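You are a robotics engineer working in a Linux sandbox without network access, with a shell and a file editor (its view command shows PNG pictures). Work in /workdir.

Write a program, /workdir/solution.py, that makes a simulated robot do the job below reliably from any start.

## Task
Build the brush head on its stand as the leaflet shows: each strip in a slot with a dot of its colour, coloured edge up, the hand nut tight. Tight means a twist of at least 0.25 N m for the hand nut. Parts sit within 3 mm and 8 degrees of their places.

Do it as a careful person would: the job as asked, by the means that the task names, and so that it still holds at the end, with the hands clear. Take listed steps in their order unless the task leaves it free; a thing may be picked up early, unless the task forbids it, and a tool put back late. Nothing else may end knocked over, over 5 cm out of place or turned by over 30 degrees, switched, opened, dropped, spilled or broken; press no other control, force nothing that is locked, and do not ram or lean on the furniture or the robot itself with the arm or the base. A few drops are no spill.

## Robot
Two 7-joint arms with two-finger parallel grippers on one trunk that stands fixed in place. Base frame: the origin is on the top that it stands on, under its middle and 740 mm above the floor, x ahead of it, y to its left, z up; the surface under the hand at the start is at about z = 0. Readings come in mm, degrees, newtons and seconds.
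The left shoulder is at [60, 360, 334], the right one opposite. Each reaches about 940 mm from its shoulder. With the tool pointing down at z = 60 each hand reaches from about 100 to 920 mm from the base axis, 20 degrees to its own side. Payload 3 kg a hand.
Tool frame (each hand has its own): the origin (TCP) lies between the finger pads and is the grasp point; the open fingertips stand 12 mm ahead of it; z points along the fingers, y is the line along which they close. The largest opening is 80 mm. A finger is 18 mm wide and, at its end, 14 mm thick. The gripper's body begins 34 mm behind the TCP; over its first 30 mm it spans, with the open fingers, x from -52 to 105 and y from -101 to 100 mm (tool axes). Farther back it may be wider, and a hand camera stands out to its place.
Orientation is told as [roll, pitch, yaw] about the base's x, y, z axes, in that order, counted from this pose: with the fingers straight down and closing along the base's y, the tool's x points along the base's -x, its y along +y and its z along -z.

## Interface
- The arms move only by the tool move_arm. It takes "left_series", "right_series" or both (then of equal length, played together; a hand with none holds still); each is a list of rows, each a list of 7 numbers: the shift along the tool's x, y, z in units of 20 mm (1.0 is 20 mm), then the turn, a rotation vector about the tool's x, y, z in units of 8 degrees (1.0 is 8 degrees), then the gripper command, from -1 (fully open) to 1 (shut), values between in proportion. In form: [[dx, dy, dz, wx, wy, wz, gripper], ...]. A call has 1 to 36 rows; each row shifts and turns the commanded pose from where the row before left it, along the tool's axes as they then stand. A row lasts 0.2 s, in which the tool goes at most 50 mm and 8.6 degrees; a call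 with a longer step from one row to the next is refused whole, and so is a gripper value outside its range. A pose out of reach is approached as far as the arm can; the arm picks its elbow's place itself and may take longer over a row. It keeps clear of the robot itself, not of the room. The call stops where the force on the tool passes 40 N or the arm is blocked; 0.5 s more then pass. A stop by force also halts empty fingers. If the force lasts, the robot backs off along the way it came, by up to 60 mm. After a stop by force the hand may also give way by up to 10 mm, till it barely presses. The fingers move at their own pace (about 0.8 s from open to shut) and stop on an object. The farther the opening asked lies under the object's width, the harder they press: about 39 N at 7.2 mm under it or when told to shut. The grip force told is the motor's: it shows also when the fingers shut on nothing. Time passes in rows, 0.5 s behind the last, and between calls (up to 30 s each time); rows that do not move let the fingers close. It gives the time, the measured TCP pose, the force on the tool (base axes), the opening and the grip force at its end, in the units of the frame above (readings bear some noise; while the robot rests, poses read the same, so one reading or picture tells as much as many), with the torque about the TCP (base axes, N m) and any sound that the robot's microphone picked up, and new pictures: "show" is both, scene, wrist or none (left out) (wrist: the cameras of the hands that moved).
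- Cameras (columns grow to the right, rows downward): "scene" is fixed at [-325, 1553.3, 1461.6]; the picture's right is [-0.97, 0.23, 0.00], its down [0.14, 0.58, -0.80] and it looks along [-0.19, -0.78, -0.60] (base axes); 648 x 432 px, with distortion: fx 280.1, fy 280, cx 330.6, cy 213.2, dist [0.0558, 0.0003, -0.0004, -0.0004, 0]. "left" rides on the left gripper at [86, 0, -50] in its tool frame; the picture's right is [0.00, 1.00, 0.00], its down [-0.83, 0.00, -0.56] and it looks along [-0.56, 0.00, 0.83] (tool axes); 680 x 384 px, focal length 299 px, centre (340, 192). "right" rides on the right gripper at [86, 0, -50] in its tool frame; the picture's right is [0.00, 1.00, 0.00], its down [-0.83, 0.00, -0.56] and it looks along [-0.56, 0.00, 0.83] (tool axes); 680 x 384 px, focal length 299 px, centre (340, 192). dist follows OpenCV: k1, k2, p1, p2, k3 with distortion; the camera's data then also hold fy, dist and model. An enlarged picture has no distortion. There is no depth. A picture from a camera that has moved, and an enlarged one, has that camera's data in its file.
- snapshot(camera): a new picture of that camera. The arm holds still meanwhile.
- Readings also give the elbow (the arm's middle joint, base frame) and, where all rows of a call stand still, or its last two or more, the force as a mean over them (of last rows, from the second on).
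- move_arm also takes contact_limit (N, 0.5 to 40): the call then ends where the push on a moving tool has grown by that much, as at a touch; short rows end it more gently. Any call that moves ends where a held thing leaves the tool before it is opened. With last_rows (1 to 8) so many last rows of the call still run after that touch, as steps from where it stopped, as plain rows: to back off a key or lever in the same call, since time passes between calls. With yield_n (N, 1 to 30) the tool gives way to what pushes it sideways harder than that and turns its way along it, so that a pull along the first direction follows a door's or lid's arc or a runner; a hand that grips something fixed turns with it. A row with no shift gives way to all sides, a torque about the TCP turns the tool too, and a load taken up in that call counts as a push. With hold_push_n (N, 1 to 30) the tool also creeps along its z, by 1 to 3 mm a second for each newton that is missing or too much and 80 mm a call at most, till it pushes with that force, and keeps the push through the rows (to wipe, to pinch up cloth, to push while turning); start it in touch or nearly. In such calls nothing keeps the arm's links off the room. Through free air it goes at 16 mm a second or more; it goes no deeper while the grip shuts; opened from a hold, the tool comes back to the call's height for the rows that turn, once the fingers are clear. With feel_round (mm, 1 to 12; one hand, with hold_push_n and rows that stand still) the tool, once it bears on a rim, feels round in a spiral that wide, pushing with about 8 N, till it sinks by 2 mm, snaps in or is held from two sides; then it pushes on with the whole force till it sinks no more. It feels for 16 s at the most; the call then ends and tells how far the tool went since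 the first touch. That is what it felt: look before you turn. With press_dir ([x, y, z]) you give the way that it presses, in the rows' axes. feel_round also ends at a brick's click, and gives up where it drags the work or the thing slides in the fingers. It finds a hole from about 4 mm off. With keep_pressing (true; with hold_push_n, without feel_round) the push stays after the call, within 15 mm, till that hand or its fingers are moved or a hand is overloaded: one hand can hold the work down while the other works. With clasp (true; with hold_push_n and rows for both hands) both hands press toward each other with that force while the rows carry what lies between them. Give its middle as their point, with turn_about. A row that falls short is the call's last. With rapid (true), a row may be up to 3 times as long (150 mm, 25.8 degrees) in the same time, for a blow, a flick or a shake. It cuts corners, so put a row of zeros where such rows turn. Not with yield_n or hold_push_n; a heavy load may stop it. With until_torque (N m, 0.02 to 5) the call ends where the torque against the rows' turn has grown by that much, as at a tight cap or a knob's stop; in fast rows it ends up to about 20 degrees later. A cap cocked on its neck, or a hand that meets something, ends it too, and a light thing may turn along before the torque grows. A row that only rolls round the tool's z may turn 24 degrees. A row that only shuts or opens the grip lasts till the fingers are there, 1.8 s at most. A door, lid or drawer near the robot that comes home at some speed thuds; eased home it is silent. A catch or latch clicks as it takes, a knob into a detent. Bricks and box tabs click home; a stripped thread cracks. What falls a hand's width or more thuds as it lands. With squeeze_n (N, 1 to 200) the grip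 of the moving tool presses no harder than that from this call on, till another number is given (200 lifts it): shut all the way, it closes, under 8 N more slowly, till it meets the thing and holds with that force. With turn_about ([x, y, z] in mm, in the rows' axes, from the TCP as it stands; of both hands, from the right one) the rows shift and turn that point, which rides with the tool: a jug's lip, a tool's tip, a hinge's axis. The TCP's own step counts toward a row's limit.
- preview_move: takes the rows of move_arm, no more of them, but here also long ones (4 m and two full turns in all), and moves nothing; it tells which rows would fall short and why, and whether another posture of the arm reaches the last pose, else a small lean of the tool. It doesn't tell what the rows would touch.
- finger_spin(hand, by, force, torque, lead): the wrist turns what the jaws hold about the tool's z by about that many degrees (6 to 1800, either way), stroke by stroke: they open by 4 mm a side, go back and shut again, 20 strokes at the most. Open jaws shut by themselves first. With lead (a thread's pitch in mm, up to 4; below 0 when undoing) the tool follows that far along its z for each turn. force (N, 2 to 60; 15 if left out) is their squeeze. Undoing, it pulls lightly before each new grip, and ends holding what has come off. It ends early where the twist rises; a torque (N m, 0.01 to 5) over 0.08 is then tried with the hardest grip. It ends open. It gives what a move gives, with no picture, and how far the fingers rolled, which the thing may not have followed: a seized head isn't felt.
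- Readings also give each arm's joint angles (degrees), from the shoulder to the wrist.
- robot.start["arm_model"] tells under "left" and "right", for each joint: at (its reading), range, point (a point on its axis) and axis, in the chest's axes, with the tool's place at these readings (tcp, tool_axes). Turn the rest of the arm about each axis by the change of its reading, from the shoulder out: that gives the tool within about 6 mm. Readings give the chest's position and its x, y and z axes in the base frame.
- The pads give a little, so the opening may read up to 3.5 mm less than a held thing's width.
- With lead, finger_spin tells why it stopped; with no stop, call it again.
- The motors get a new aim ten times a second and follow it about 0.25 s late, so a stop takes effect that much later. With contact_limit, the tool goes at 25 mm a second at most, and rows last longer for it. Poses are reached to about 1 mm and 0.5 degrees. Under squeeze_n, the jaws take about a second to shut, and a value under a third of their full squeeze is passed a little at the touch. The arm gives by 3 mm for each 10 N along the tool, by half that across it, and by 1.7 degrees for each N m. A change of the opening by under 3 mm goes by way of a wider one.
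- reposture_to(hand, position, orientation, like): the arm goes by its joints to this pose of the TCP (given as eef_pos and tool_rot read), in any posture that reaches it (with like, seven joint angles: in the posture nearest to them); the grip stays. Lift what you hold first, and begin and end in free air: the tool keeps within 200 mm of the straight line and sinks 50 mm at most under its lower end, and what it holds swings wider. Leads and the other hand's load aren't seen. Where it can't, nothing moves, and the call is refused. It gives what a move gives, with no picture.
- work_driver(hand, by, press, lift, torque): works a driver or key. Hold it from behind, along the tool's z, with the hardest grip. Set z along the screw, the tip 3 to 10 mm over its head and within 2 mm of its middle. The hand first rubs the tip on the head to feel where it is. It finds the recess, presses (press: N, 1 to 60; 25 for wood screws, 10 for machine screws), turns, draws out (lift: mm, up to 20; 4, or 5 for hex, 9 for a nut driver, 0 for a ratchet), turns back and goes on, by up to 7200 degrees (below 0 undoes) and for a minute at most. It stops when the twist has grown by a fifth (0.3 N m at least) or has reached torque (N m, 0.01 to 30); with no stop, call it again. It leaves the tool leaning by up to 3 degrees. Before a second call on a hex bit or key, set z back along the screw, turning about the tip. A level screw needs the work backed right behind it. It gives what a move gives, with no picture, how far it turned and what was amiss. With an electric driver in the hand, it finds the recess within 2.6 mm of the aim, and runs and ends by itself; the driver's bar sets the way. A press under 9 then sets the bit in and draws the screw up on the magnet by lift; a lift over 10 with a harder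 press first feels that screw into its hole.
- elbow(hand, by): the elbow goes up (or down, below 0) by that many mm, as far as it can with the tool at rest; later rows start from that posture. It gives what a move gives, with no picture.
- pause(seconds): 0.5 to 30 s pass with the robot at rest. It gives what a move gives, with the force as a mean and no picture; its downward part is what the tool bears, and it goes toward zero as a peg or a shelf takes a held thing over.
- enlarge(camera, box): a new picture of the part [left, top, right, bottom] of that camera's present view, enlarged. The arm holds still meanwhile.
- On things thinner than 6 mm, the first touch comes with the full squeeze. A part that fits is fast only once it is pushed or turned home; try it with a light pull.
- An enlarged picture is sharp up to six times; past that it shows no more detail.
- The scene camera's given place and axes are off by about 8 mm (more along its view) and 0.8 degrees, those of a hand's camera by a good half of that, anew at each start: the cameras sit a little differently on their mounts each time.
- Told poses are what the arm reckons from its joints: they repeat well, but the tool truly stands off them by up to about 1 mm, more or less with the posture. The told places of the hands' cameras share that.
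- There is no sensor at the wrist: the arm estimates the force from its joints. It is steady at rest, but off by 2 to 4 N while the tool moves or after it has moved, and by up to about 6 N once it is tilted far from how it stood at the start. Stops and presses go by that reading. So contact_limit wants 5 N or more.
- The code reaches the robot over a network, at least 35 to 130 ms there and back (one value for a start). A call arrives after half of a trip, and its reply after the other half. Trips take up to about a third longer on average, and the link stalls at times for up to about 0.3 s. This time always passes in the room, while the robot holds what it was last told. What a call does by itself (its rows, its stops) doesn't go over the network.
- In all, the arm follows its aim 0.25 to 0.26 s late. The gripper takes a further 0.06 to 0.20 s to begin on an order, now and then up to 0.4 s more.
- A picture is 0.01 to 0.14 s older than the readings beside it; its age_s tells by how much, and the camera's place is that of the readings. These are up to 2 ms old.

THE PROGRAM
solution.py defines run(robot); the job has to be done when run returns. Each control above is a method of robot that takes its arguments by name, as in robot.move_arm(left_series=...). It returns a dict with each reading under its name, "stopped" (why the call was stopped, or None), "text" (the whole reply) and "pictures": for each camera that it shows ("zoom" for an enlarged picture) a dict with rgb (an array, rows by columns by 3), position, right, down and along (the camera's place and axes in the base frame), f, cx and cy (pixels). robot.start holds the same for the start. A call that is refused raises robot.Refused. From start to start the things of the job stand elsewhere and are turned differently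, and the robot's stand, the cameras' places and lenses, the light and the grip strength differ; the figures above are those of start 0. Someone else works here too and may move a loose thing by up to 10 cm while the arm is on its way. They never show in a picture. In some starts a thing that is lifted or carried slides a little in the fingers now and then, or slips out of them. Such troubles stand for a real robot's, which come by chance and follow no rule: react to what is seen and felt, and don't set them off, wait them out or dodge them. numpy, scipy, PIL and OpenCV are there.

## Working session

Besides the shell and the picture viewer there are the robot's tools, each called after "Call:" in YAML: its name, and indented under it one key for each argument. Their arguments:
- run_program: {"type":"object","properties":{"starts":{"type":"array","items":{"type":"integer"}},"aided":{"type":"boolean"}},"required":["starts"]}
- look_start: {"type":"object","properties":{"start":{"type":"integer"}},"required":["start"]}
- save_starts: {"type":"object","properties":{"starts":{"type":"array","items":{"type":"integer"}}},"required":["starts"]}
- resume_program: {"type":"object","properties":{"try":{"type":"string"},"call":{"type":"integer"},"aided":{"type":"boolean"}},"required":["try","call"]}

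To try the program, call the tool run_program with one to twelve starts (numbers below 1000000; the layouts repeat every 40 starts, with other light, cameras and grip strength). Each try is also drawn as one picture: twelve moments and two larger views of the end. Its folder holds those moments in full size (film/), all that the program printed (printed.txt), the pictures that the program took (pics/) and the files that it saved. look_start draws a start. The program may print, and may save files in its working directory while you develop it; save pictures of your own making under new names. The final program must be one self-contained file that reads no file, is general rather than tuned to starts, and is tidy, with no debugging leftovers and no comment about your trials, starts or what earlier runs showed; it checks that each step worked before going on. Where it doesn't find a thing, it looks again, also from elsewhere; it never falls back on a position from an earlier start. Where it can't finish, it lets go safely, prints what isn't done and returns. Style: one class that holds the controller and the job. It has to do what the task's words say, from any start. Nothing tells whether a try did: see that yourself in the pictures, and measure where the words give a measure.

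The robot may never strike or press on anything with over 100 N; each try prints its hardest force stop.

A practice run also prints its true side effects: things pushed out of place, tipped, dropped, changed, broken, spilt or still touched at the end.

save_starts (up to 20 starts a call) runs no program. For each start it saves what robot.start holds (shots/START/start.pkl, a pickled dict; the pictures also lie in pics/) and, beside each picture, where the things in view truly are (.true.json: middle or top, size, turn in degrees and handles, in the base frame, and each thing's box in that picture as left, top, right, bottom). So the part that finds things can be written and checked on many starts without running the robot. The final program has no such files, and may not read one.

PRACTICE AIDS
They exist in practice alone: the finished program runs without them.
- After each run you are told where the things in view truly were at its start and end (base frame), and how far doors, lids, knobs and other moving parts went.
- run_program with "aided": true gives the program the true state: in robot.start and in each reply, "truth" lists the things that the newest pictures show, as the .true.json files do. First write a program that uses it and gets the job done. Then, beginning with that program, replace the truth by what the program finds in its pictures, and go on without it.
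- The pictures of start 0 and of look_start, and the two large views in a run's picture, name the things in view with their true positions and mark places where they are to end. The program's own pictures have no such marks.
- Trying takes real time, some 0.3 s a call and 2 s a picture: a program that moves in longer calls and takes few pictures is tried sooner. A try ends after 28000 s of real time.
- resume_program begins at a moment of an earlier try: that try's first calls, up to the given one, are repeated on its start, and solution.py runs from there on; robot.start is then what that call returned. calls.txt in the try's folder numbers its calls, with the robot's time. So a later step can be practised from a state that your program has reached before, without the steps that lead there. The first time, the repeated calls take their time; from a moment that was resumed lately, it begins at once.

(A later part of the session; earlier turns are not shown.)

```bash
cd /workdir && cat src/20_motion.py
```

```text
    # ------------------------------------------------------------------ kinematics

    def read_arm_model(self, hand):
        model, chest = self.now["arm_model"][hand], np.array(self.now["chest position"])
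        axes = unit(np.array(model["axis"]))
        tool = shift(*(np.array(model["tcp"]) + chest))
        tool[:3, :3] = Rotation.from_matrix(np.array(model["tool_axes"]).T).as_matrix()
        low, high = np.array(model["range"]).T
        points = np.array(model["point"]) + chest
        return Record(at=np.array(model["at"]), low=low, high=high, points=points, shoulder=points[0], axes=axes,
                      cross=np.array([np.cross(np.eye(3), axis) for axis in axes]), tool=tool)

    def forward(self, hand, joints):
        """Tool poses, and a point and the direction of each joint's axis, for rows of joint angles."""
        arm = self.arm[hand]
        angles = np.radians(joints - arm.at)[..., None, None]
        turns = np.eye(3) + np.sin(angles) * arm.cross + (1 - np.cos(angles)) * (arm.cross @ arm.cross)
        link = np.tile(np.eye(4), (len(joints), 1, 1))
        points, axes = [], []
        for i in range(7):
            points.append(link[:, :3, :3] @ arm.points[i] + link[:, :3, 3])
            axes.append(link[:, :3, :3] @ arm.axes[i])
            link[:, :3, :3] = link[:, :3, :3] @ turns[:, i]
            link[:, :3, 3] = points[-1] - link[:, :3, :3] @ arm.points[i]
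        return link @ arm.tool, np.stack(points, 1), np.stack(axes, 1)

    def inverse(self, hand, poses, joints, rounds=16):
        """Damped least squares from the given postures; gives the postures and which of them reach their pose."""
        low, high = self.arm[hand].low + 2.5, self.arm[hand].high - [2.5, 2.5, 2.5, 0.8, 2.5, 2.5, 2.5]
        for _ in range(rounds):
            tool, points, axes = self.forward(hand, joints)
            twist = Rotation.from_matrix(poses[:, :3, :3] @ tool[:, :3, :3].transpose(0, 2, 1)).as_rotvec()
            error = np.hstack([(poses[:, :3, 3] - tool[:, :3, 3]) / 300, twist])
            reached = np.linalg.norm(error, axis=1) < 0.002
            if reached.all():
                break
            jacobian = np.concatenate([np.cross(axes, tool[:, None, :3, 3] - points) / 300, axes], 2)
            weighted = jacobian * np.clip(np.minimum(joints - low, high - joints) / 4, 0.03, 1)[..., None]
            gain = np.linalg.solve(jacobian.transpose(0, 2, 1) @ weighted + 1e-4 * np.eye(6), error[..., None])
            step = np.degrees((weighted @ gain)[..., 0])
            joints = np.clip(joints + step * np.minimum(1, 25 / (np.abs(step).max(1, keepdims=True) + 1e-9)), low, high)
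        return joints, reached

    def first_postures(self, hand, poses, swivel):
        """Guesses with the arm pointing at each pose, the elbow swung aside by swivel and the wrist rolled to fit."""
        arm = self.arm[hand]
        wrist = poses[:, :3, 3] - 200 * poses[:, :3, 2] - arm.shoulder
        bearing = np.degrees(np.arctan2(wrist[:, 1], wrist[:, 0])) * np.sign(arm.axes[0, 2])
        far = np.clip((np.hypot(wrist[:, 0], wrist[:, 1]) - 300) / 450, 0, 1)
        joints = np.outer(1 - far, [0, -20, 0, 160, 0, 45, 0]) + np.outer(far, [0, 45, 0, 70, 0, 65, 0])
        joints[:, 0] = bearing + swivel * np.where(joints[:, 1] > 0, 0.7, 0.9)
        joints[:, 2] = -swivel
        tool, _, axes = self.forward(hand, joints)
        across = np.cross(tool[:, :3, 1], poses[:, :3, 1])
        roll = np.degrees(np.arctan2((across * axes[:, 6]).sum(1), (tool[:, :3, 1] * poses[:, :3, 1]).sum(1)))
        middle = (arm.low[6] + arm.high[6]) / 2
        joints[:, 6] = middle + wrap(roll - middle)
        return np.clip(joints, arm.low + 5, arm.high - 5)

    # ------------------------------------------------------------------ solids and clearance

    @staticmethod
    def solid(pose, half_x, half_y, half_z, radius=0.0):
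        """A box about the pose whose upright edges are rounded outward by radius: a cylinder if it has no width."""
        return Record(pose=pose, back=inv(pose), half=np.array([half_x, half_y, half_z]), radius=radius)

    @staticmethod
    def gap(points, solids):
        """Signed distance from each point to the nearest solid."""
        nearest = np.full(points.shape[:-1], 1e3, np.float32)
        for solid in solids:
            local = points @ solid.back[:3, :3].T.astype(np.float32) + solid.back[:3, 3].astype(np.float32)
            x, y, z = np.moveaxis(np.abs(local) - solid.half.astype(np.float32), -1, 0)
            side = np.hypot(np.maximum(x, 0), np.maximum(y, 0)) + np.minimum(np.maximum(x, y), 0) - solid.radius
            nearest = np.minimum(nearest, np.hypot(np.maximum(side, 0), np.maximum(z, 0))
                                 + np.minimum(np.maximum(side, z), 0))
        return nearest

    def part_solids(self, kind, pose):
        if kind in COLOURS:
            return [self.solid(pose, *STRIP / 2)]
        if kind == "stand":
            return [self.solid(pose @ shift(z=COLLAR / 2), 0, 0, COLLAR / 2, 22),
                    self.solid(pose @ shift(z=SHOULDER / 2), 6, 6, SHOULDER / 2),
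                    self.solid(pose @ shift(z=TIP / 2), 0, 0, TIP / 2, 5)]
        return [self.solid(pose, 0, 0, ROUND[kind][1] / 2, ROUND[kind][0])]

    def rack_pose(self, colour, index):
        """Where a strip stands in its rack on the kit board."""
        return self.board @ shift(44 * index - 22, 160 if colour == "red" else -160, BOARD_TOP + STRIP[2] / 2) @ turn(Z, -90)

    def ground(self):
        """The bench, the kit board and the stand's plate."""
        bench = self.solid(shift(300, 0, -50), 1000, 2000, 50)
        return [bench] if self.board is None else [bench, self.solid(self.board, 130, 290, BOARD_TOP), self.plate()]

    def on_bench(self, point):
        """Whether a place lies safely on this job's part of the bench."""
        ahead, aside, _ = (inv(self.board) @ shift(*point))[:3, 3]
        return point[0] > 60 and ahead < 250 and abs(aside) < 295

    def plate(self):
        return self.solid(self.stand.pose @ shift(z=PLATE / 2), 65, 65, PLATE / 2)

    def racks(self):
        return [self.solid(self.rack_pose(colour, i) @ shift(z=-STRIP[2] / 2), 32, 11.3, 12) for colour in COLOURS for i in range(4)]

    def post(self):
        return self.solid(self.board @ shift(-90, 45), 0, 0, POST_TOP, 9)

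    def leaflet_solid(self):
        """The leaning leaflet; as long as it isn't found, a wall where it could stand."""
        if self.leaflet is None:
            return self.solid(self.board @ shift(155) @ turn(Y, 27) @ shift(150, 0, 148), 150, 300, 152)
        return self.solid(self.leaflet @ turn(Y, 27) @ shift(150, 0, 148), 150, 222, 152)

    def fixtures(self):
        """The racks, the washer's post, the leaflet, the wall and the things of the neighbouring job."""
        if self.board is None:
            return [self.solid(shift(700), 250, 2000, 270), self.solid(shift(300), 200, 2000, 160),
                    self.solid(shift(1185), 500, 2000, 2000)]
        return self.racks() + [
            self.solid(self.board @ shift(895), 500, 2000, 2000),
            self.leaflet_solid(), self.solid(self.board @ shift(-90, 45, BOARD_TOP), 20, 20, 2), self.post(),
            self.solid(self.board @ shift(-25, -620), 102, 297, 19),
            self.solid(self.board @ shift(130, -615), 16, 302, 63),
            self.solid(self.board @ shift(300, -900), 150, 300, 280)]

    def things(self, without=()):
        """The solids of the spindle and of all known parts."""
        parts = [part for part in [self.stand] + self.loose + self.built
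                 if part is not None and part is not self.held and not any(part is other for other in without)]
        return [solid for part in parts for solid in self.part_solids(part.kind, part.pose)]

    def column(self, hand):
        """The room that has to be left round the foot and the column of an arm."""
        foot = shift(*self.arm[hand].shoulder[:2])
        return [self.solid(foot @ shift(-25), 25, 0, 104, 101.5), self.solid(foot @ shift(-25), 25, 0, 152, 95),
                self.solid(foot, 0, 0, 400, 66)]

    def trunk(self):
        return [self.solid(shift(-60), 0, 0, 1100, 64), self.solid(shift(-60), 0, 0, 40, 85)]

    def body(self):
        """The robot's fixed parts."""
        return self.trunk() + self.column("left") + self.column("right")

    @staticmethod
    def box_points(low, high, spacing):
        """Points on the faces of a box."""
        axes = [np.linspace(a, b, int(np.ceil((b - a) / spacing)) + 1) for a, b in zip(low, high)]
        grid = np.stack(np.meshgrid(*axes), -1).reshape(-1, 3)
        return grid[(np.isclose(grid, low) | np.isclose(grid, high)).any(1)]

    def finger_points(self, opening):
        finger = np.vstack([self.box_points((-9, 0, -6), (9, 14, 12), 5),
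                            self.box_points((-10, 9, -16), (10, 20, -14), 7),
                            self.box_points((-11, 14, -34), (11, 26, -22), 8)]) + Y * opening / 2
        return np.vstack([finger, finger * [1, -1, 1]])

    def palm_points(self):
        return np.vstack([self.box_points((-21, -100, -34), (21, 100, -34), 9),
                          self.box_points((-28, -103, -100), (28, 103, -48), 20),
                          self.box_points((-54, -18, -86), (-31, 18, -48), 10),
                          self.box_points((68, -16, -86), (107, 16, -49), 12),
                          self.box_points((30, -6, -100), (68, 6, -72), 14)])

    def surface_points(self, solid, margin=0.0):
        """Points on the surface of a box or a cylinder, or so far outside it."""
        half = solid.half + [solid.radius, solid.radius, 0] + margin
        points = self.box_points(-half, half, 8)
        if solid.radius:
            points[:, :2] /= np.maximum(1, np.hypot(points[:, 0], points[:, 1]) / half[0])[:, None]
        return apply(solid.pose, points)

    def part_points(self, kind, pose):
        return self.surface_points(self.part_solids(kind, pose)[0])

    def link_gap(self, hand, joints):
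        """How far the links of the arm stay from the room, the trunk, its own column and the other arm."""
        tool, points, _ = self.forward(hand, joints)
        elbow, wrist = points[:, 3:4], points[:, 4:5]
        housing = apply(tool, np.outer([-150, -225], Z))
        links = np.hstack([elbow + (wrist - elbow) * np.linspace(0, 1, 7)[:, None], housing, (wrist + housing[:, 1:]) / 2])
        others = self.fixtures() + self.things() + self.trunk() + self.column(self.other(hand))
        shoulder = self.arm[self.other(hand)].shoulder
        palm = np.abs(apply(tool, np.outer(np.linspace(-70, 70, 5), Y) - 70 * Z) - shoulder)
        return np.min([self.gap(links, others).min(1) - 58,
                       self.gap(links[:, 2:], self.column(hand)).min(1) - 52,
                       np.linalg.norm(np.hstack([links[:, :7], points[:, 6:]]) - shoulder, axis=2).min(1) - 198,
                       np.linalg.norm(np.maximum(palm - 62 * Y, 0), axis=2).min(1) - 130], 0)

    def hand_cost(self, poses, opening, target=None, leeway=0.0):
        """The cost of tool poses by how close the hand comes to things; infinite where it could touch."""
        shape = poses.shape[:-2]
        poses = poses.reshape(-1, 4, 4).astype(np.float32)
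        fingers = apply(poses, self.finger_points(opening).astype(np.float32))
        palm = apply(poses, self.palm_points().astype(np.float32))
        centres = poses[:, :3, 3]

        def least(points, solids, reach):
            return self.gap(points, [s for s in solids if self.gap(centres, [s]).min() < reach]).min(1)

        margins = [(least(fingers, self.ground(), 80), 1.2, 1.5),
                   (least(fingers, self.fixtures() + self.things([target]), 90) + leeway, 1.5, 6.0),
                   (least(palm, self.fixtures() + self.things() + self.ground(), 170) + leeway, 2.0, 8.0),
                   (least(np.hstack([palm, fingers[:, ::3]]), self.body(), 170) + leeway, 0.0, 15.0)]
        cost = sum(np.where(gap < need, np.inf, 12 * np.clip((wish - gap) / wish, 0, 1) ** 2) for gap, need, wish in margins)
        return cost.reshape(shape)

    def setback_cost(self, hand, paths):
        """The cost of paths that pass near poses where this hand has failed; infinite where it has failed twice."""
        around, near, same = np.zeros((3, len(paths)))
        for pose in (pose for who, pose in self.setbacks if who == hand):
            offsets = inv(pose) @ paths
            apart, likeness = np.linalg.norm(offsets[..., :3, 3], axis=-1), np.trace(offsets, axis1=-2, axis2=-1)
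            around += apart[:, 0] < 60
            near += ((apart < 20) & (likeness > 3.88)).any(1)
            same += ((apart < 5) & (likeness > 3.98)).any(1)
        return np.where(same < 2, 8 * around + 20 * near, np.inf)

    def arm_cost(self, hand, paths):
        """The cost of the best posture that follows each path, and that posture at the path's first pose."""
        arm = self.arm[hand]
        best, first = np.full(len(paths), np.inf), np.zeros((len(paths), 7))
        for swivel in (0, 30, -30, 60, -60):
            rows = np.flatnonzero(best > 8 + 0.3 * max(abs(swivel) - 30, 0))
            if not len(rows):
                break
            joints = self.first_postures(hand, paths[rows, -1], swivel)
            cost = np.zeros(len(rows))
            for k in reversed(range(paths.shape[1])):
                joints, reached = self.inverse(hand, paths[rows, k], joints)
                slack = np.minimum(joints - arm.low, arm.high - joints)
                slack[:, 3] = np.minimum(slack[:, 3], joints[:, 3] - 32)
                room = self.link_gap(hand, joints)
                here = (12 * (np.clip(1 - slack / 16, 0, None) ** 2).sum(1) + 10 * np.clip(1 - room / 25, 0, 1)
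                        + 0.05 * np.abs(joints[:, 4]))
                cost = np.maximum(cost, np.where(reached & (room > 0), here, np.inf))
            cost += 0.1 * abs(swivel)
            better = cost < best[rows]
            best[rows[better]], first[rows[better]] = cost[better], joints[better]
        return best + self.setback_cost(hand, paths), first

    def plan(self, hand, paths, costs, opening, target=None, enough=4):
        """The cheapest ways to follow one of the paths (rows of tool poses), best first."""
        paths, costs, ways = np.asarray(paths), np.asarray(costs, float), []
        order = np.argsort(costs, kind="stable")
        for begin in range(0, len(order), 150):
            rows = order[begin:begin + 150]
            if len(ways) >= enough and ways[enough // 2].cost <= costs[rows[0]] + 2:
                break
            near = self.hand_cost(paths[rows, -1], opening, target)
            rows, near = rows[np.isfinite(near)], near[np.isfinite(near)]
            if len(rows):
                arm, joints = self.arm_cost(hand, paths[rows])
                ways += [Record(hand=hand, index=row, path=paths[row], joints=joints[i], cost=costs[row] + near[i] + arm[i],
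                                checked=False) for i, row in enumerate(rows) if np.isfinite(arm[i])]
            ways.sort(key=lambda way: way.cost)
            ways = self.with_free_course(ways, opening, target, enough)
        return ways[:enough]

    def with_free_course(self, ways, opening, target, enough):
        """Drops the leading ways on which the hand would touch something before their last pose."""
        kept = []
        for i, way in enumerate(ways):
            if len(kept) == enough:
                return kept + ways[i:]
            if not way.checked:
                course = [pose for a, b in zip(way.path, way.path[1:]) for pose in self.between(a, b, 14)[:-1]]
                way.checked = not course or np.isfinite(self.hand_cost(np.array(course), opening, target)).all()
            if way.checked:
                kept.append(way)
        return kept

    @staticmethod
    def between(start, end, step):
        """Poses along the straight way from start to end, without the start."""
        twist = Rotation.from_matrix(start[:3, :3].T @ end[:3, :3]).as_rotvec(degrees=True)
        move = end[:3, 3] - start[:3, 3]
        count = int(np.ceil(max(np.linalg.norm(move) / step, np.linalg.norm(twist) / 8, 0.5)))
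        return [shift(*move * k / count) @ start @ turn(twist, k / count) for k in range(1, count + 1)]

    # ------------------------------------------------------------------ motion

    @staticmethod
    def other(hand):
        return HANDS[1 - HANDS.index(hand)]

    def tcp(self, hand):
        pose = shift(*self.now[hand + "_eef_pos"])
        pose[:3, :3] = Rotation.from_euler("xyz", self.now[hand + "_tool_rot"], degrees=True).as_matrix()
        return pose @ DOWN

    def joints(self, hand):
        return np.array(self.now[hand + "_joint angles"], float)

    def rows(self, hand, poses):
        """The rows of move_arm that lead from the commanded pose through the poses."""
        rows, last = [], self.aim[hand]
        for pose in poses:
            step = inv(last) @ pose
            twist = Rotation.from_matrix(step[:3, :3]).as_rotvec(degrees=True)
            rows.append([float(value) for value in (*step[:3, 3] / 20, *twist / 8, 1 - self.jaw[hand] / 40)])
            last = pose
        return rows

    def move(self, hand, target, step=35.0, **options):
        """Moves the tool straight to the target; tells whether it got there without a stop."""
        self.parked.discard(hand)
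        poses = self.between(self.aim[hand], target, step)
        for begin in range(0, len(poses), 36):
            batch, start = poses[begin:begin + 36], self.aim[hand]
            self.now = self.robot.move_arm(**{hand + "_series": self.rows(hand, batch)}, **options)
            here, stop = self.tcp(hand), self.now["stopped"]
            if stop and "on the row's line" in stop:
                way = batch[-1][:3, 3] - start[:3, 3]
                share = np.clip((here[:3, 3] - start[:3, 3]) @ way / max(way @ way, 1e-9), 0, 1)
                self.aim[hand] = shift(*start[:3, 3] + share * way - batch[-1][:3, 3]) @ batch[int(share * (len(batch) - 1))]
                self.aim[hand][:3, 3] = start[:3, 3] + share * way
                return False
            if stop or np.linalg.norm(here[:3, 3] - batch[-1][:3, 3]) > 6:
                self.aim[hand] = here
                return False
            self.aim[hand] = batch[-1]
        return True

    def home_in(self, hand, target, step, **options):
        """Like move, but makes up for how far the tool stands off its commanded place."""
        self.aim[hand] = shift(*self.tcp(hand)[:3, 3] - self.aim[hand][:3, 3]) @ self.aim[hand]
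        return self.move(hand, target, step, **options)

    def set_jaws(self, hand, opening):
        self.jaw[hand] = float(np.clip(opening, 0, 80))
        self.now = self.robot.move_arm(**{hand + "_series": self.rows(hand, [self.aim[hand]])})

    def spin(self, hand, sense, torque):
        """Spins the nut down (1) or up (-1) its thread till something stops it; gives the twist that it reached."""
        for _ in range(3):
            self.now = self.robot.finger_spin(hand=hand, by=1200 * sense, force=15, torque=torque, lead=THREAD_PITCH * sense)
            self.aim[hand], self.jaw[hand] = self.tcp(hand), self.now[hand + "_opening"]
            if self.now["stopped"]:
                break
        reason = self.now["stopped"] or ""
        told = re.search(r"at about (\d+\.\d+) N m", reason)
        return torque if "rose to the torque" in reason else float(told[1]) if told else 0.0

    def in_reach(self, hand, poses):
        """Asks the robot whether the arm can follow the poses from where it stands."""
        return "fall short" not in self.robot.preview_move(**{hand + "_series": self.rows(hand, poses)})["text"]

    def reposture(self, hand, joints, pose=None):
        pose = self.forward(hand, joints[None])[0][0] if pose is None else pose
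        angles = Rotation.from_matrix((pose @ DOWN)[:3, :3]).as_euler("xyz", degrees=True)
        try:
            self.now = self.robot.reposture_to(hand=hand, position=pose[:3, 3].tolist(), orientation=angles.tolist(),
                                               like=joints.tolist())
        except self.robot.Refused:
            return False
        self.parked.discard(hand)
        arrived = not self.now["stopped"] and np.linalg.norm(self.tcp(hand)[:3, 3] - pose[:3, 3]) < 4
        self.aim[hand] = self.berth[hand] = pose if arrived else self.tcp(hand)
        return arrived

    def sweep_is_free(self, hand, *stations):
        """Whether the arm and its load stay clear of the room while the joints go evenly from one posture to the next."""
        postures = np.vstack([np.linspace(start, end, 20) for start, end in zip(stations, stations[1:])])
        poses, links = self.forward(hand, postures)[0], self.link_gap(hand, postures)
        points = [self.finger_points(self.jaw[hand])[::4], self.palm_points()[::2]]
        if self.held is not None and self.held.hand == hand:
            points.append(self.part_points(self.held.kind, self.held.in_hand))
        gaps = self.gap(apply(poses, np.vstack(points)), self.ground() + self.fixtures() + self.things()).min(1)
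        return gaps.min() > min(20.0, gaps[0] - 3, gaps[-1] - 3) and links.min() > min(0.0, links[0], links[-1]) - 3

    def sweep(self, hand, joints, pose):
        """Goes by the joints to a posture, over a raised posture if the direct way is barred."""
        if self.sweep_is_free(hand, self.joints(hand), joints) and self.reposture(hand, joints, pose):
            return True
        start = self.joints(hand)
        for back, share in product((0, 15, 30), (0.25, 0.5, 0.8)):
            over = (start + joints) / 2
            over[1:6] += share * (PARKED - over)[1:6]
            over[1] -= back
            if self.sweep_is_free(hand, start, over, joints):
                return self.reposture(hand, over) and self.reposture(hand, joints, pose)
        return False

    def swing(self, hand, joints, pose=None):
        """Sweeps to a posture; an arm that cannot leave its place goes back to where it came in, or up and off the wall."""
        start, berth = self.joints(hand), self.berth[hand]
        if self.sweep(hand, joints, pose):
            return True
        if np.abs(self.joints(hand) - start).max() > 1 or hand in self.parked:
            return False
        for refuge in (berth, self.drawn_back(berth, berth[2, 3] + 70)):
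            course = np.array(self.between(self.aim[hand], refuge, 20)[1:])
            if (len(course) and np.isfinite(self.hand_cost(course, 80)).all() and self.in_reach(hand, [refuge])
                    and self.move(hand, refuge) and self.sweep(hand, joints, pose)):
                return True
        return False

    @staticmethod
    def drawn_back(pose, height):
        """The pose moved well off the wall, and up to the height."""
        return shift(min(470 - pose[0, 3], 0), 0, max(height - pose[2, 3], 0)) @ pose

    def rise(self, hand, height=CARRY_HEIGHT):
        """Lifts the tool to the height, backing out along its fingers if it cannot go straight up."""
        here = self.aim[hand]
        lift = height - here[2, 3]
        if lift < 3:
            return
        ways = [shift(z=lift) @ here, here @ shift(z=lift / min(here[2, 2], -0.5))]
        self.move(hand, next((way for way in ways if self.in_reach(hand, [way])), ways[0]))

    def park(self, hand):
        if hand not in self.parked:
            self.rise(hand)
            if not (self.swing(hand, PARKED) or self.swing(hand, PARKED)):
                raise RuntimeError(f"the {hand} arm cannot get out of the way")
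            self.parked.add(hand)

    def enter(self, way):
        """Brings the arm to the first pose of a planned way; tells whether it can follow the rest."""
        self.park(self.other(way.hand))
        self.rise(way.hand, min(CARRY_HEIGHT, way.path[0][2, 3]))
        if not self.swing(way.hand, way.joints, way.path[0]):
            if "left the tool" not in (self.now["stopped"] or ""):
                self.setbacks.append((way.hand, way.path[0]))
            return False
        if len(way.path) > 1 and not self.in_reach(way.hand, way.path[1:]):
            self.setbacks += [(way.hand, way.path[-1])] * 2
            return False
        return True
```

```bash
cd /workdir && cat src/30_camera.py src/40_fit.py
```

```text
    # ------------------------------------------------------------------ cameras

    @staticmethod
    def told_camera(picture):
        pose = shift(*picture["position"])
        axes = np.column_stack([picture["right"], picture["down"], picture["along"]])
        pose[:3, :3] = Rotation.from_matrix(axes).as_matrix()
        return pose

    def shot(self, hand, picture):
        image = cv2.GaussianBlur(np.asarray(picture["rgb"], np.float32), (0, 0), 0.7)
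        return Record(hand=hand, image=image, told=self.told_camera(picture), wobble=estimate(np.eye(4), WOBBLE), f=picture["f"],
                      centre=np.array([picture["cx"], picture["cy"]]) - 0.5, tool=self.tcp(hand),
                      opening=self.now[hand + "_opening"])

    def camera(self, shot):
        return shot.told @ self.lens[shot.hand].pose @ shot.wobble.pose

    def project(self, shot, points):
        local = apply(inv(self.camera(shot)), np.atleast_2d(points))
        return shot.centre + shot.f * local[..., :2] / np.maximum(local[..., 2:], 1.0)

    def cast(self, shot, pixels, height):
        """Where the rays through the pixels meet the level plane at the height."""
        camera, pixels = self.camera(shot), np.atleast_2d(pixels)
        rays = np.column_stack([(pixels - shot.centre) / shot.f, np.ones(len(pixels))]) @ camera[:3, :3].T
        return camera[:3, 3] + rays * (height - camera[2, 3]) / np.minimum(rays[:, 2:], -1e-3)

    def settle(self, hand):
        self.now = self.robot.move_arm(**{hand + "_series": self.rows(hand, [self.aim[hand]])})

    def wide_shot(self, hand):
        return self.shot(hand, self.robot.snapshot(camera=hand)["pictures"][hand])

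    def close_shot(self, hand, point, reach):
        """An enlarged picture that shows reach mm round the point."""
        size = np.array(self.frame[::-1], float)
        local = apply(inv(self.tcp(hand) @ self.mount[hand] @ self.lens[hand].pose), np.atleast_2d(point))[0]
        depth = max(local[2], 30.0)
        half = size / size[1] * np.clip(self.focal * reach / depth, size[1] / 12, size[1] / 2)
        middle = np.clip(size / 2 + self.focal * local[:2] / depth, half, size - half)
        box = [float(value) for value in (*middle - half, *middle + half)]
        return self.shot(hand, self.robot.enlarge(camera=hand, box=box)["pictures"]["zoom"])

    def view_pose(self, hand, target, distance, slant, yaw):
        """The tool pose from which the camera sees the target, slanted from straight above, clear of the fingers."""
        sight = self.mount[hand][:3, :3] @ unit(np.array([0, -0.15, 1]))
        pose = turn(Z, yaw) @ turn(Y, np.degrees(np.arctan2(-sight[0], sight[2])) - slant) @ DOWN
        pose[:3, 3] = target - pose[:3, :3] @ (self.mount[hand][:3, 3] + distance * sight)
        return pose

    def bearing(self, hand, point):
        offset = np.asarray(point)[:2] - self.arm[hand].shoulder[:2]
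        return np.degrees(np.arctan2(offset[1], offset[0]))

    def take_view(self, hands, target, options, drawback=lambda eyes: 0.0):
        """Takes one of the hands to the best of the views (distance, slant, yaw, cost); gives that hand, or None."""
        ways = []
        for hand in hands:
            poses = np.array([self.view_pose(hand, target, distance, slant, self.bearing(hand, target) + yaw)
                              for distance, slant, yaw, _ in options])
            costs = np.array(options)[:, 3] + drawback((poses @ self.mount[hand])[:, :3, 3]) + 4 * (hand in self.parked)
            high = poses[:, 2, 3] > CARRY_HEIGHT - 25
            ways += self.plan(hand, poses[high, None], costs[high], 80, enough=3)
        for way in sorted(ways, key=lambda way: way.cost):
            if self.enter(way):
                self.settle(way.hand)
                return way.hand
        return None

    def go_look(self, hands, target, distance, slant=0.0, yaw=0.0):
        """Takes one of the hands to a view as near to the wished one as it can."""
        return self.take_view(hands, target, [
            (distance + a, slant + b, yaw + c, 0.08 * abs(a) + 0.4 * abs(b) + 0.2 * abs(c))
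            for a, b, c in product((0, 60, -50), (0, 15, -15, 30), (0, 25, -25, 50, -50))])

    def go_see(self, point, earlier, face=None):
        """Takes a hand to a clear view of the point, from another side than the earlier pictures and not along a face."""
        around = point + np.vstack([self.polygon(24, 6), 0 * Z])
        screens = self.things(self.loose) + self.body() + [self.leaflet_solid()]

        def drawback(eyes):
            rays = around[:, None] + unit(eyes[:, None] - around)[:, :, None] * np.arange(16, 200, 6.0)[:, None]
            hidden = (self.gap(rays, screens).min(2) < 0).mean(1)
            alike = [unit(eyes - point) @ unit(self.camera(shot)[:3, 3] - point) for shot in earlier]
            edgewise = 0.0 if face is None else ramp(np.abs(unit(eyes - point) @ face), 0.55, 0.1)
            return 50 * hidden + 25 * edgewise + sum(80 * ramp(cosine, 0.82, 0.99) for cosine in alike)

        return self.take_view(HANDS, point, [
            (distance, slant, yaw, 0.04 * abs(distance - 280) + 0.15 * slant + 0.02 * abs(yaw))
            for distance, slant, yaw in product((280, 340, 230), (0, 18, 32, 42), range(-150, 181, 30))], drawback)

    # ------------------------------------------------------------------ outlines of the things

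    @staticmethod
    def edges(starts, ends, first, second, spacing, smooth=False):
        """Samples along straight edges: point, direction, the normals of both faces, and 1 if only a silhouette."""
        rows = []
        for start, end, one, other in zip(*np.broadcast_arrays(*np.atleast_2d(starts, ends, first, second))):
            count = max(1, round(np.linalg.norm(end - start) / spacing))
            rows += [[*start + (end - start) * (k + 0.5) / count, *unit(end - start), *one, *other, smooth]
                     for k in range(count)]
        return np.array(rows)

    @staticmethod
    def polygon(radius, sides):
        """The corners of a regular polygon whose sides touch the circle, one of them on the x axis."""
        angles = (np.arange(sides) + 0.5) * 2 * np.pi / sides
        return radius / np.cos(np.pi / sides) * np.column_stack([np.cos(angles), np.sin(angles), 0 * angles])

    def loop(self, corners, face, spacing):
        """An outline that lies in a face, such as the rim of a hole."""
        return self.edges(corners, np.roll(corners, -1, 0), face, face, spacing)

    def prism(self, corners, low, high, spacing, underside=True):
        following = np.roll(corners, -1, 0)
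        sides = unit(np.cross(following - corners, Z))
        rows = [self.edges(corners + high * Z, following + high * Z, Z, sides, spacing),
                self.edges(corners + low * Z, corners + high * Z, np.roll(sides, 1, 0), sides, spacing, len(corners) > 8)]
        if underside:
            rows.append(self.edges(corners + low * Z, following + low * Z, -Z, sides, spacing))
        return np.vstack(rows)

    @staticmethod
    def turned(rows, count):
        """The samples repeated evenly round the z axis."""
        turns = [turn(Z, 360 * k / count)[:3, :3] for k in range(count)]
        return np.vstack([np.column_stack([(rows[:, :12].reshape(-1, 3) @ one.T).reshape(-1, 12), rows[:, 12]]) for one in turns])

    def hub_outline(self):
        radius, top = ROUND["hub"][0], ROUND["hub"][1] / 2 * Z
        slot = np.array([[28.9, 2.42, 0], [25.1, 2.42, 0], [24.7, 4.9, 0], [17.07, 4.9, 0]]) + top
        slot = np.vstack([slot, slot[::-1] * [1, -1, 1]])
        body = self.prism(self.polygon(radius, 40), -top[2], top[2], 6)
        body = body[(np.abs(wrap(np.degrees(np.arctan2(body[:, 1], body[:, 0])), 45)) > 3) | (body[:, 12] > 0)]
        lips = self.edges(slot[[0, -1]], slot[[0, -1]] - 2 * top, X, X, 8)
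        sector = np.vstack([self.edges(slot[:-1], slot[1:], Z, Z, 3), lips,
                            self.edges(slot[:-1] - 2 * top, slot[1:] - 2 * top, -Z, -Z, 3),
                            self.loop(self.polygon(2.75, 8) + DOT_RADIUS * X + top, Z, 3)])
        return np.vstack([body, self.turned(sector, 8), self.loop(self.polygon(6.3, 4) + top, Z, 3)])

    def strip_outline(self):
        top, bristle = STRIP[2] / 2, 4.4 * Y - 20.6 * Z
        rows = [self.edges(bristle - 9 * X, bristle + 27.7 * X, -Z, -Z, 4)]
        for side, lower_end, end in ((Y, -9.6, 27.7), (-Y, 28.8, 28.8)):
            cap, flap, head = 4.7 * side + top * Z, 4.5 * side - top * Z, 4.6 * side - 29 * X
            rows += [self.edges(cap - 16 * X, cap + 28.8 * X, Z, side, 3),
                     self.edges(flap - 16 * X, flap + lower_end * X, unit(Y / 4 - Z), side, min(4, (lower_end + 16) / 3)),
                     self.edges(flap - 9.6 * X, flap - 9.6 * X + (2 * top - 1) * Z, side, side, 4),
                     self.edges(flap + end * X, flap + end * X + 2 * top * Z, X, side, 4),
                     self.edges(head + (top - 0.25) * Z, head + (top - 0.25) * Z + 7 * X, Z, side, 2.5),
                     self.edges(head + (top - 0.25) * Z, head + (1.5 - top) * Z, -X, side, 4)]
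        for x, z, first, second in ((-16, top, Z, Z), (28.8, top, Z, X), (-29, top - 0.25, Z, -X),
                                    (-29, 0.45 - top, -Z, -X), (-9.6, -top, -Z, -Z), (28.3, 0.5 - top, X - Z, X - Z)):
            rows.append(self.edges(np.array([x, 4.6, z]), np.array([x, -4.6, z]), first, second, 1.5))
        return np.vstack(rows)

    def stand_outline(self):
        rounding, rows = 2.5, []
        for angle in np.radians(np.arange(15, 180, 30)):
            normals = [np.sin(a) * X + np.cos(a) * Z for a in (angle - np.pi / 12, angle + np.pi / 12)]
            middle = (65 - rounding) * X + (PLATE - rounding if angle < np.pi / 2 else rounding) * Z
            middle = middle + rounding * unit(sum(normals))
            rows.append(self.edges(middle - 60 * Y, middle + 60 * Y, *normals, 8, True))
        thread = self.prism(self.polygon(4.95, 16), SHOULDER, TIP - 3, 3, False)
        return np.vstack([self.turned(np.vstack(rows), 4), self.prism(self.polygon(22, 36), PLATE, COLLAR - 1, 6, False),
                          self.prism(self.polygon(6, 4), COLLAR, SHOULDER - 1.5, 6, False), thread[thread[:, 12] > 0],
                          self.prism(self.polygon(4.1, 16), TIP - 1.8, TIP, 2)])

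    def round_outline(self, kind):
        radius, top = ROUND[kind][0] - CHAMFER[kind], ROUND[kind][1] / 2 - CHAMFER[kind]
        rows = [self.loop(self.polygon(BORE[kind], 24) + top * face, face, 3) for face in (Z, -Z)]
        if kind == "nut":
            rows += [self.prism(self.polygon(radius * np.cos(np.pi / 8), 8), top - 11.8, top, 3),
                     self.loop(self.polygon(12, 24) - top * Z, -Z, 3)]
        else:
            rows.append(self.prism(self.polygon(radius, 40), -top, top, 3))
        return np.vstack(rows)

    def outline(self, kind):
        if kind not in self.outlines:
            special = {"red": self.strip_outline, "blue": self.strip_outline, "hub": self.hub_outline, "stand": self.stand_outline}
            self.outlines[kind] = special[kind]() if kind in special else self.round_outline(kind)
        return self.outlines[kind]

    # ------------------------------------------------------------------ fitting outlines to pictures

    def facing(self, shot, kind, pose):
        """The samples of an outline that are turned to the camera."""
        rows = self.outline(kind)
        sight = unit((inv(pose) @ self.camera(shot))[:3, 3] - rows[:, :3])
        one, other = (rows[:, 6:9] * sight).sum(1), (rows[:, 9:12] * sight).sum(1)
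        shown = np.where(rows[:, 12] > 0, one * other < 0, np.maximum(one, other) > 0.12)
        return rows[shown & (np.abs((rows[:, 3:6] * sight).sum(1)) < 0.97)]

    def finger_solids(self, shot):
        blocks = ((3, 9, 7, 7, 9), (-14, 10, 13, 7, 9), (-30, 11, 20, 7, 9))
        return [self.solid(shot.tool @ shift(0, side * (shot.opening / 2 + out), z), half_x, half_y, half_z)
                for side in (1, -1) for z, half_x, out, half_y, half_z in blocks]

    def in_view(self, shot, points, screens):
        """Which points lie in the picture with none of the solids before them."""
        pixels, eye = self.project(shot, points), self.camera(shot)[:3, 3]
        shown = ((pixels > 4) & (pixels < np.array(shot.image.shape[1::-1]) - 5)).all(1)
        rays = points[shown, None] + unit(eye - points[shown])[:, None] * np.arange(3, 150, 3.0)[:, None]
        if shown.any():
            near = [solid for solid in screens if self.gap(rays[:, ::6], [solid]).min() < 10]
            shown[shown] = self.gap(rays, near).min(1) > -0.4
        ahead = apply(inv(self.camera(shot)), points)
        on_hand = apply(inv(shot.tool), eye + unit(points - eye)[:, None] * np.arange(50, 135, 3.0)[:, None])
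        fingers = self.gap(apply(shot.tool, on_hand), self.finger_solids(shot)) < 0.6
        before = np.arange(50, 135, 3.0) < np.linalg.norm(ahead, axis=1)[:, None] - 2
        return shown & (ahead[:, 2] > 20) & ~(fingers & before).any(1)

    def visible(self, shot, part):
        rows = self.facing(shot, part.kind, part.pose)
        screens = self.things(without=[part] if part.kind != "stand" else []) + self.racks() + [self.plate()]
        if self.held is not None and self.held is not part and self.held.hand == shot.hand:
            screens += self.part_solids(self.held.kind, shot.tool @ self.held.in_hand)
        return rows[self.in_view(shot, apply(part.pose, rows[:, :3]), screens)]

    def trace(self, shot, pose, rows):
        """The samples' pixels, their unit normals in the picture, and the pixels to a mm."""
        points = apply(pose, rows[:, :3])
        pixels = self.project(shot, points)
        along = unit(self.project(shot, points + rows[:, 3:6] @ pose[:3, :3].T) - pixels)
        return pixels, along[:, ::-1] * [1, -1], shot.f / np.linalg.norm(pose[:3, 3] - self.camera(shot)[:3, 3])

    def match(self, shot, part, rows, reach):
        """The picture's nearest clear edge within reach mm of each sample."""
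        pixels, normals, scale = self.trace(shot, part.pose, rows)
        span = max(reach * scale, 2.0)
        offsets = np.arange(-np.ceil(span) - 2, np.ceil(span) + 2.1, 1.0)
        beside = np.linspace(-1, 1, 5)[:, None, None, None] * np.clip(0.7 * scale, 0.7, 4) * normals[:, None, ::-1] * [1, -1]
        grid = (pixels[:, None] + offsets[:, None] * normals[:, None] + beside).astype(np.float32)
        profile = np.mean([cv2.remap(shot.image, *np.moveaxis(layer, -1, 0), cv2.INTER_CUBIC, borderMode=cv2.BORDER_REPLICATE)
                           for layer in grid], 0)
        slope = np.linalg.norm(profile[:, 2:] - profile[:, :-2], axis=2)
        before, here, after = slope[:, :-2], slope[:, 1:-1], slope[:, 2:]
        contrast = here / (profile[:, 2:-2].mean(2) + 40)
        merit = np.sqrt(np.minimum(contrast, 0.6)) * np.exp(-(offsets[2:-2] / span) ** 2)
        merit *= (here >= before) & (here > after) & (contrast > 0.05)
        best = np.arange(len(rows)), merit.argmax(1)
        offset = offsets[2:-2][best[1]] + 0.5 * (before - after)[best] / np.minimum((before - 2 * here + after)[best], -1e-6)
        found = merit[best] > 0
        return Record(shot=shot, part=part, points=rows[found, :3], normals=normals[found], scale=scale, span=span,
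                      pixels=(pixels + offset[:, None] * normals)[found], count=len(rows),
                      strength=np.minimum(contrast[best][found] / 0.15, 1))

    def coarse_match(self, shot, part):
        """The part's outline as a whole, matched to where it lies best on the picture's edges."""
        rows = self.facing(shot, part.kind, part.pose)[::6]
        pixels, normals, scale = self.trace(shot, self.rank_poses(shot, part.kind, [part.pose], 26)[0][1], rows)
        return Record(shot=shot, part=part, points=rows[:, :3], normals=normals, scale=scale, span=50 * scale, pixels=pixels,
                      strength=1.0)

    def misfit(self, match):
        """How far, in pixels, each matched sample lies from its edge."""
        return ((self.project(match.shot, apply(match.part.pose, match.points)) - match.pixels) * match.normals).sum(1)

    def adjust(self, matches, unknowns):
        """One robust Gauss-Newton step of the unknown poses, each held by its prior."""
        place = {id(unknown): slice(6 * i, 6 * i + 6) for i, unknown in enumerate(unknowns)}
        weights = np.concatenate([np.concatenate([u.sigma[:3], np.radians(u.sigma[3:])]) ** -2.0 for u in unknowns])
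        drifts = [inv(unknown.prior) @ unknown.pose for unknown in unknowns]
        normal = np.diag(weights)
        slope = weights * np.concatenate([[*d[:3, 3], *Rotation.from_matrix(d[:3, :3]).as_rotvec()] for d in drifts])
        for match in matches:
            shot, relative = match.shot, inv(self.camera(match.shot)) @ match.part.pose
            local, error = apply(relative, match.points), self.misfit(match)
            pull = shot.f / local[:, 2:] * np.column_stack([match.normals, -(match.normals * local[:, :2]).sum(1) / local[:, 2]])
            own = pull @ relative[:3, :3]
            seen = -np.hstack([pull, np.cross(local, pull)])
            blocks = [(place.get(id(unknown)), block) for unknown, block in (
                (match.part, np.hstack([own, np.cross(match.points, own)])), (shot.wobble, seen), (self.lens[shot.hand], seen))]
            noise = np.hypot(0.25, 0.08 * match.scale) * np.sqrt(max(1, len(error) / 25))
            weight = match.strength / (1 + (error / (0.3 * match.span)) ** 2) ** 2 / noise ** 2
            for rows, one in (block for block in blocks if block[0]):
                slope[rows] += one.T @ (weight * error)
                for columns, other in (block for block in blocks if block[0]):
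                    normal[rows, columns] += one.T @ (weight[:, None] * other)
        for unknown, step in zip(unknowns, np.linalg.solve(normal, -slope).reshape(-1, 6)):
            unknown.pose = unknown.pose @ shift(*step[:3]) @ turn(step[3:], np.degrees(1))

    def fit(self, shots, parts, reaches, also=()):
        """Moves the parts (and also the other unknowns) till their outlines lie on the pictures' edges.

        Each part gets the share of its visible outline that was found.
        """
        for reach in reaches:
            seen = [(shot, part, self.visible(shot, part)) for shot in shots for part in parts]
            matches = [self.match(shot, part, rows, reach) for shot, part, rows in seen if len(rows) >= 12]
            for _ in range(3):
                self.adjust(matches, [*parts, *also])
        for part in parts:
            own = [match for match in matches if match.part is part]
            found = sum(match.strength[np.abs(self.misfit(match)) < 0.7 + 0.25 * match.scale].sum() for match in own)
            part.seen = sum(match.count for match in own)
            part.share = found / max(part.seen, 1)
```

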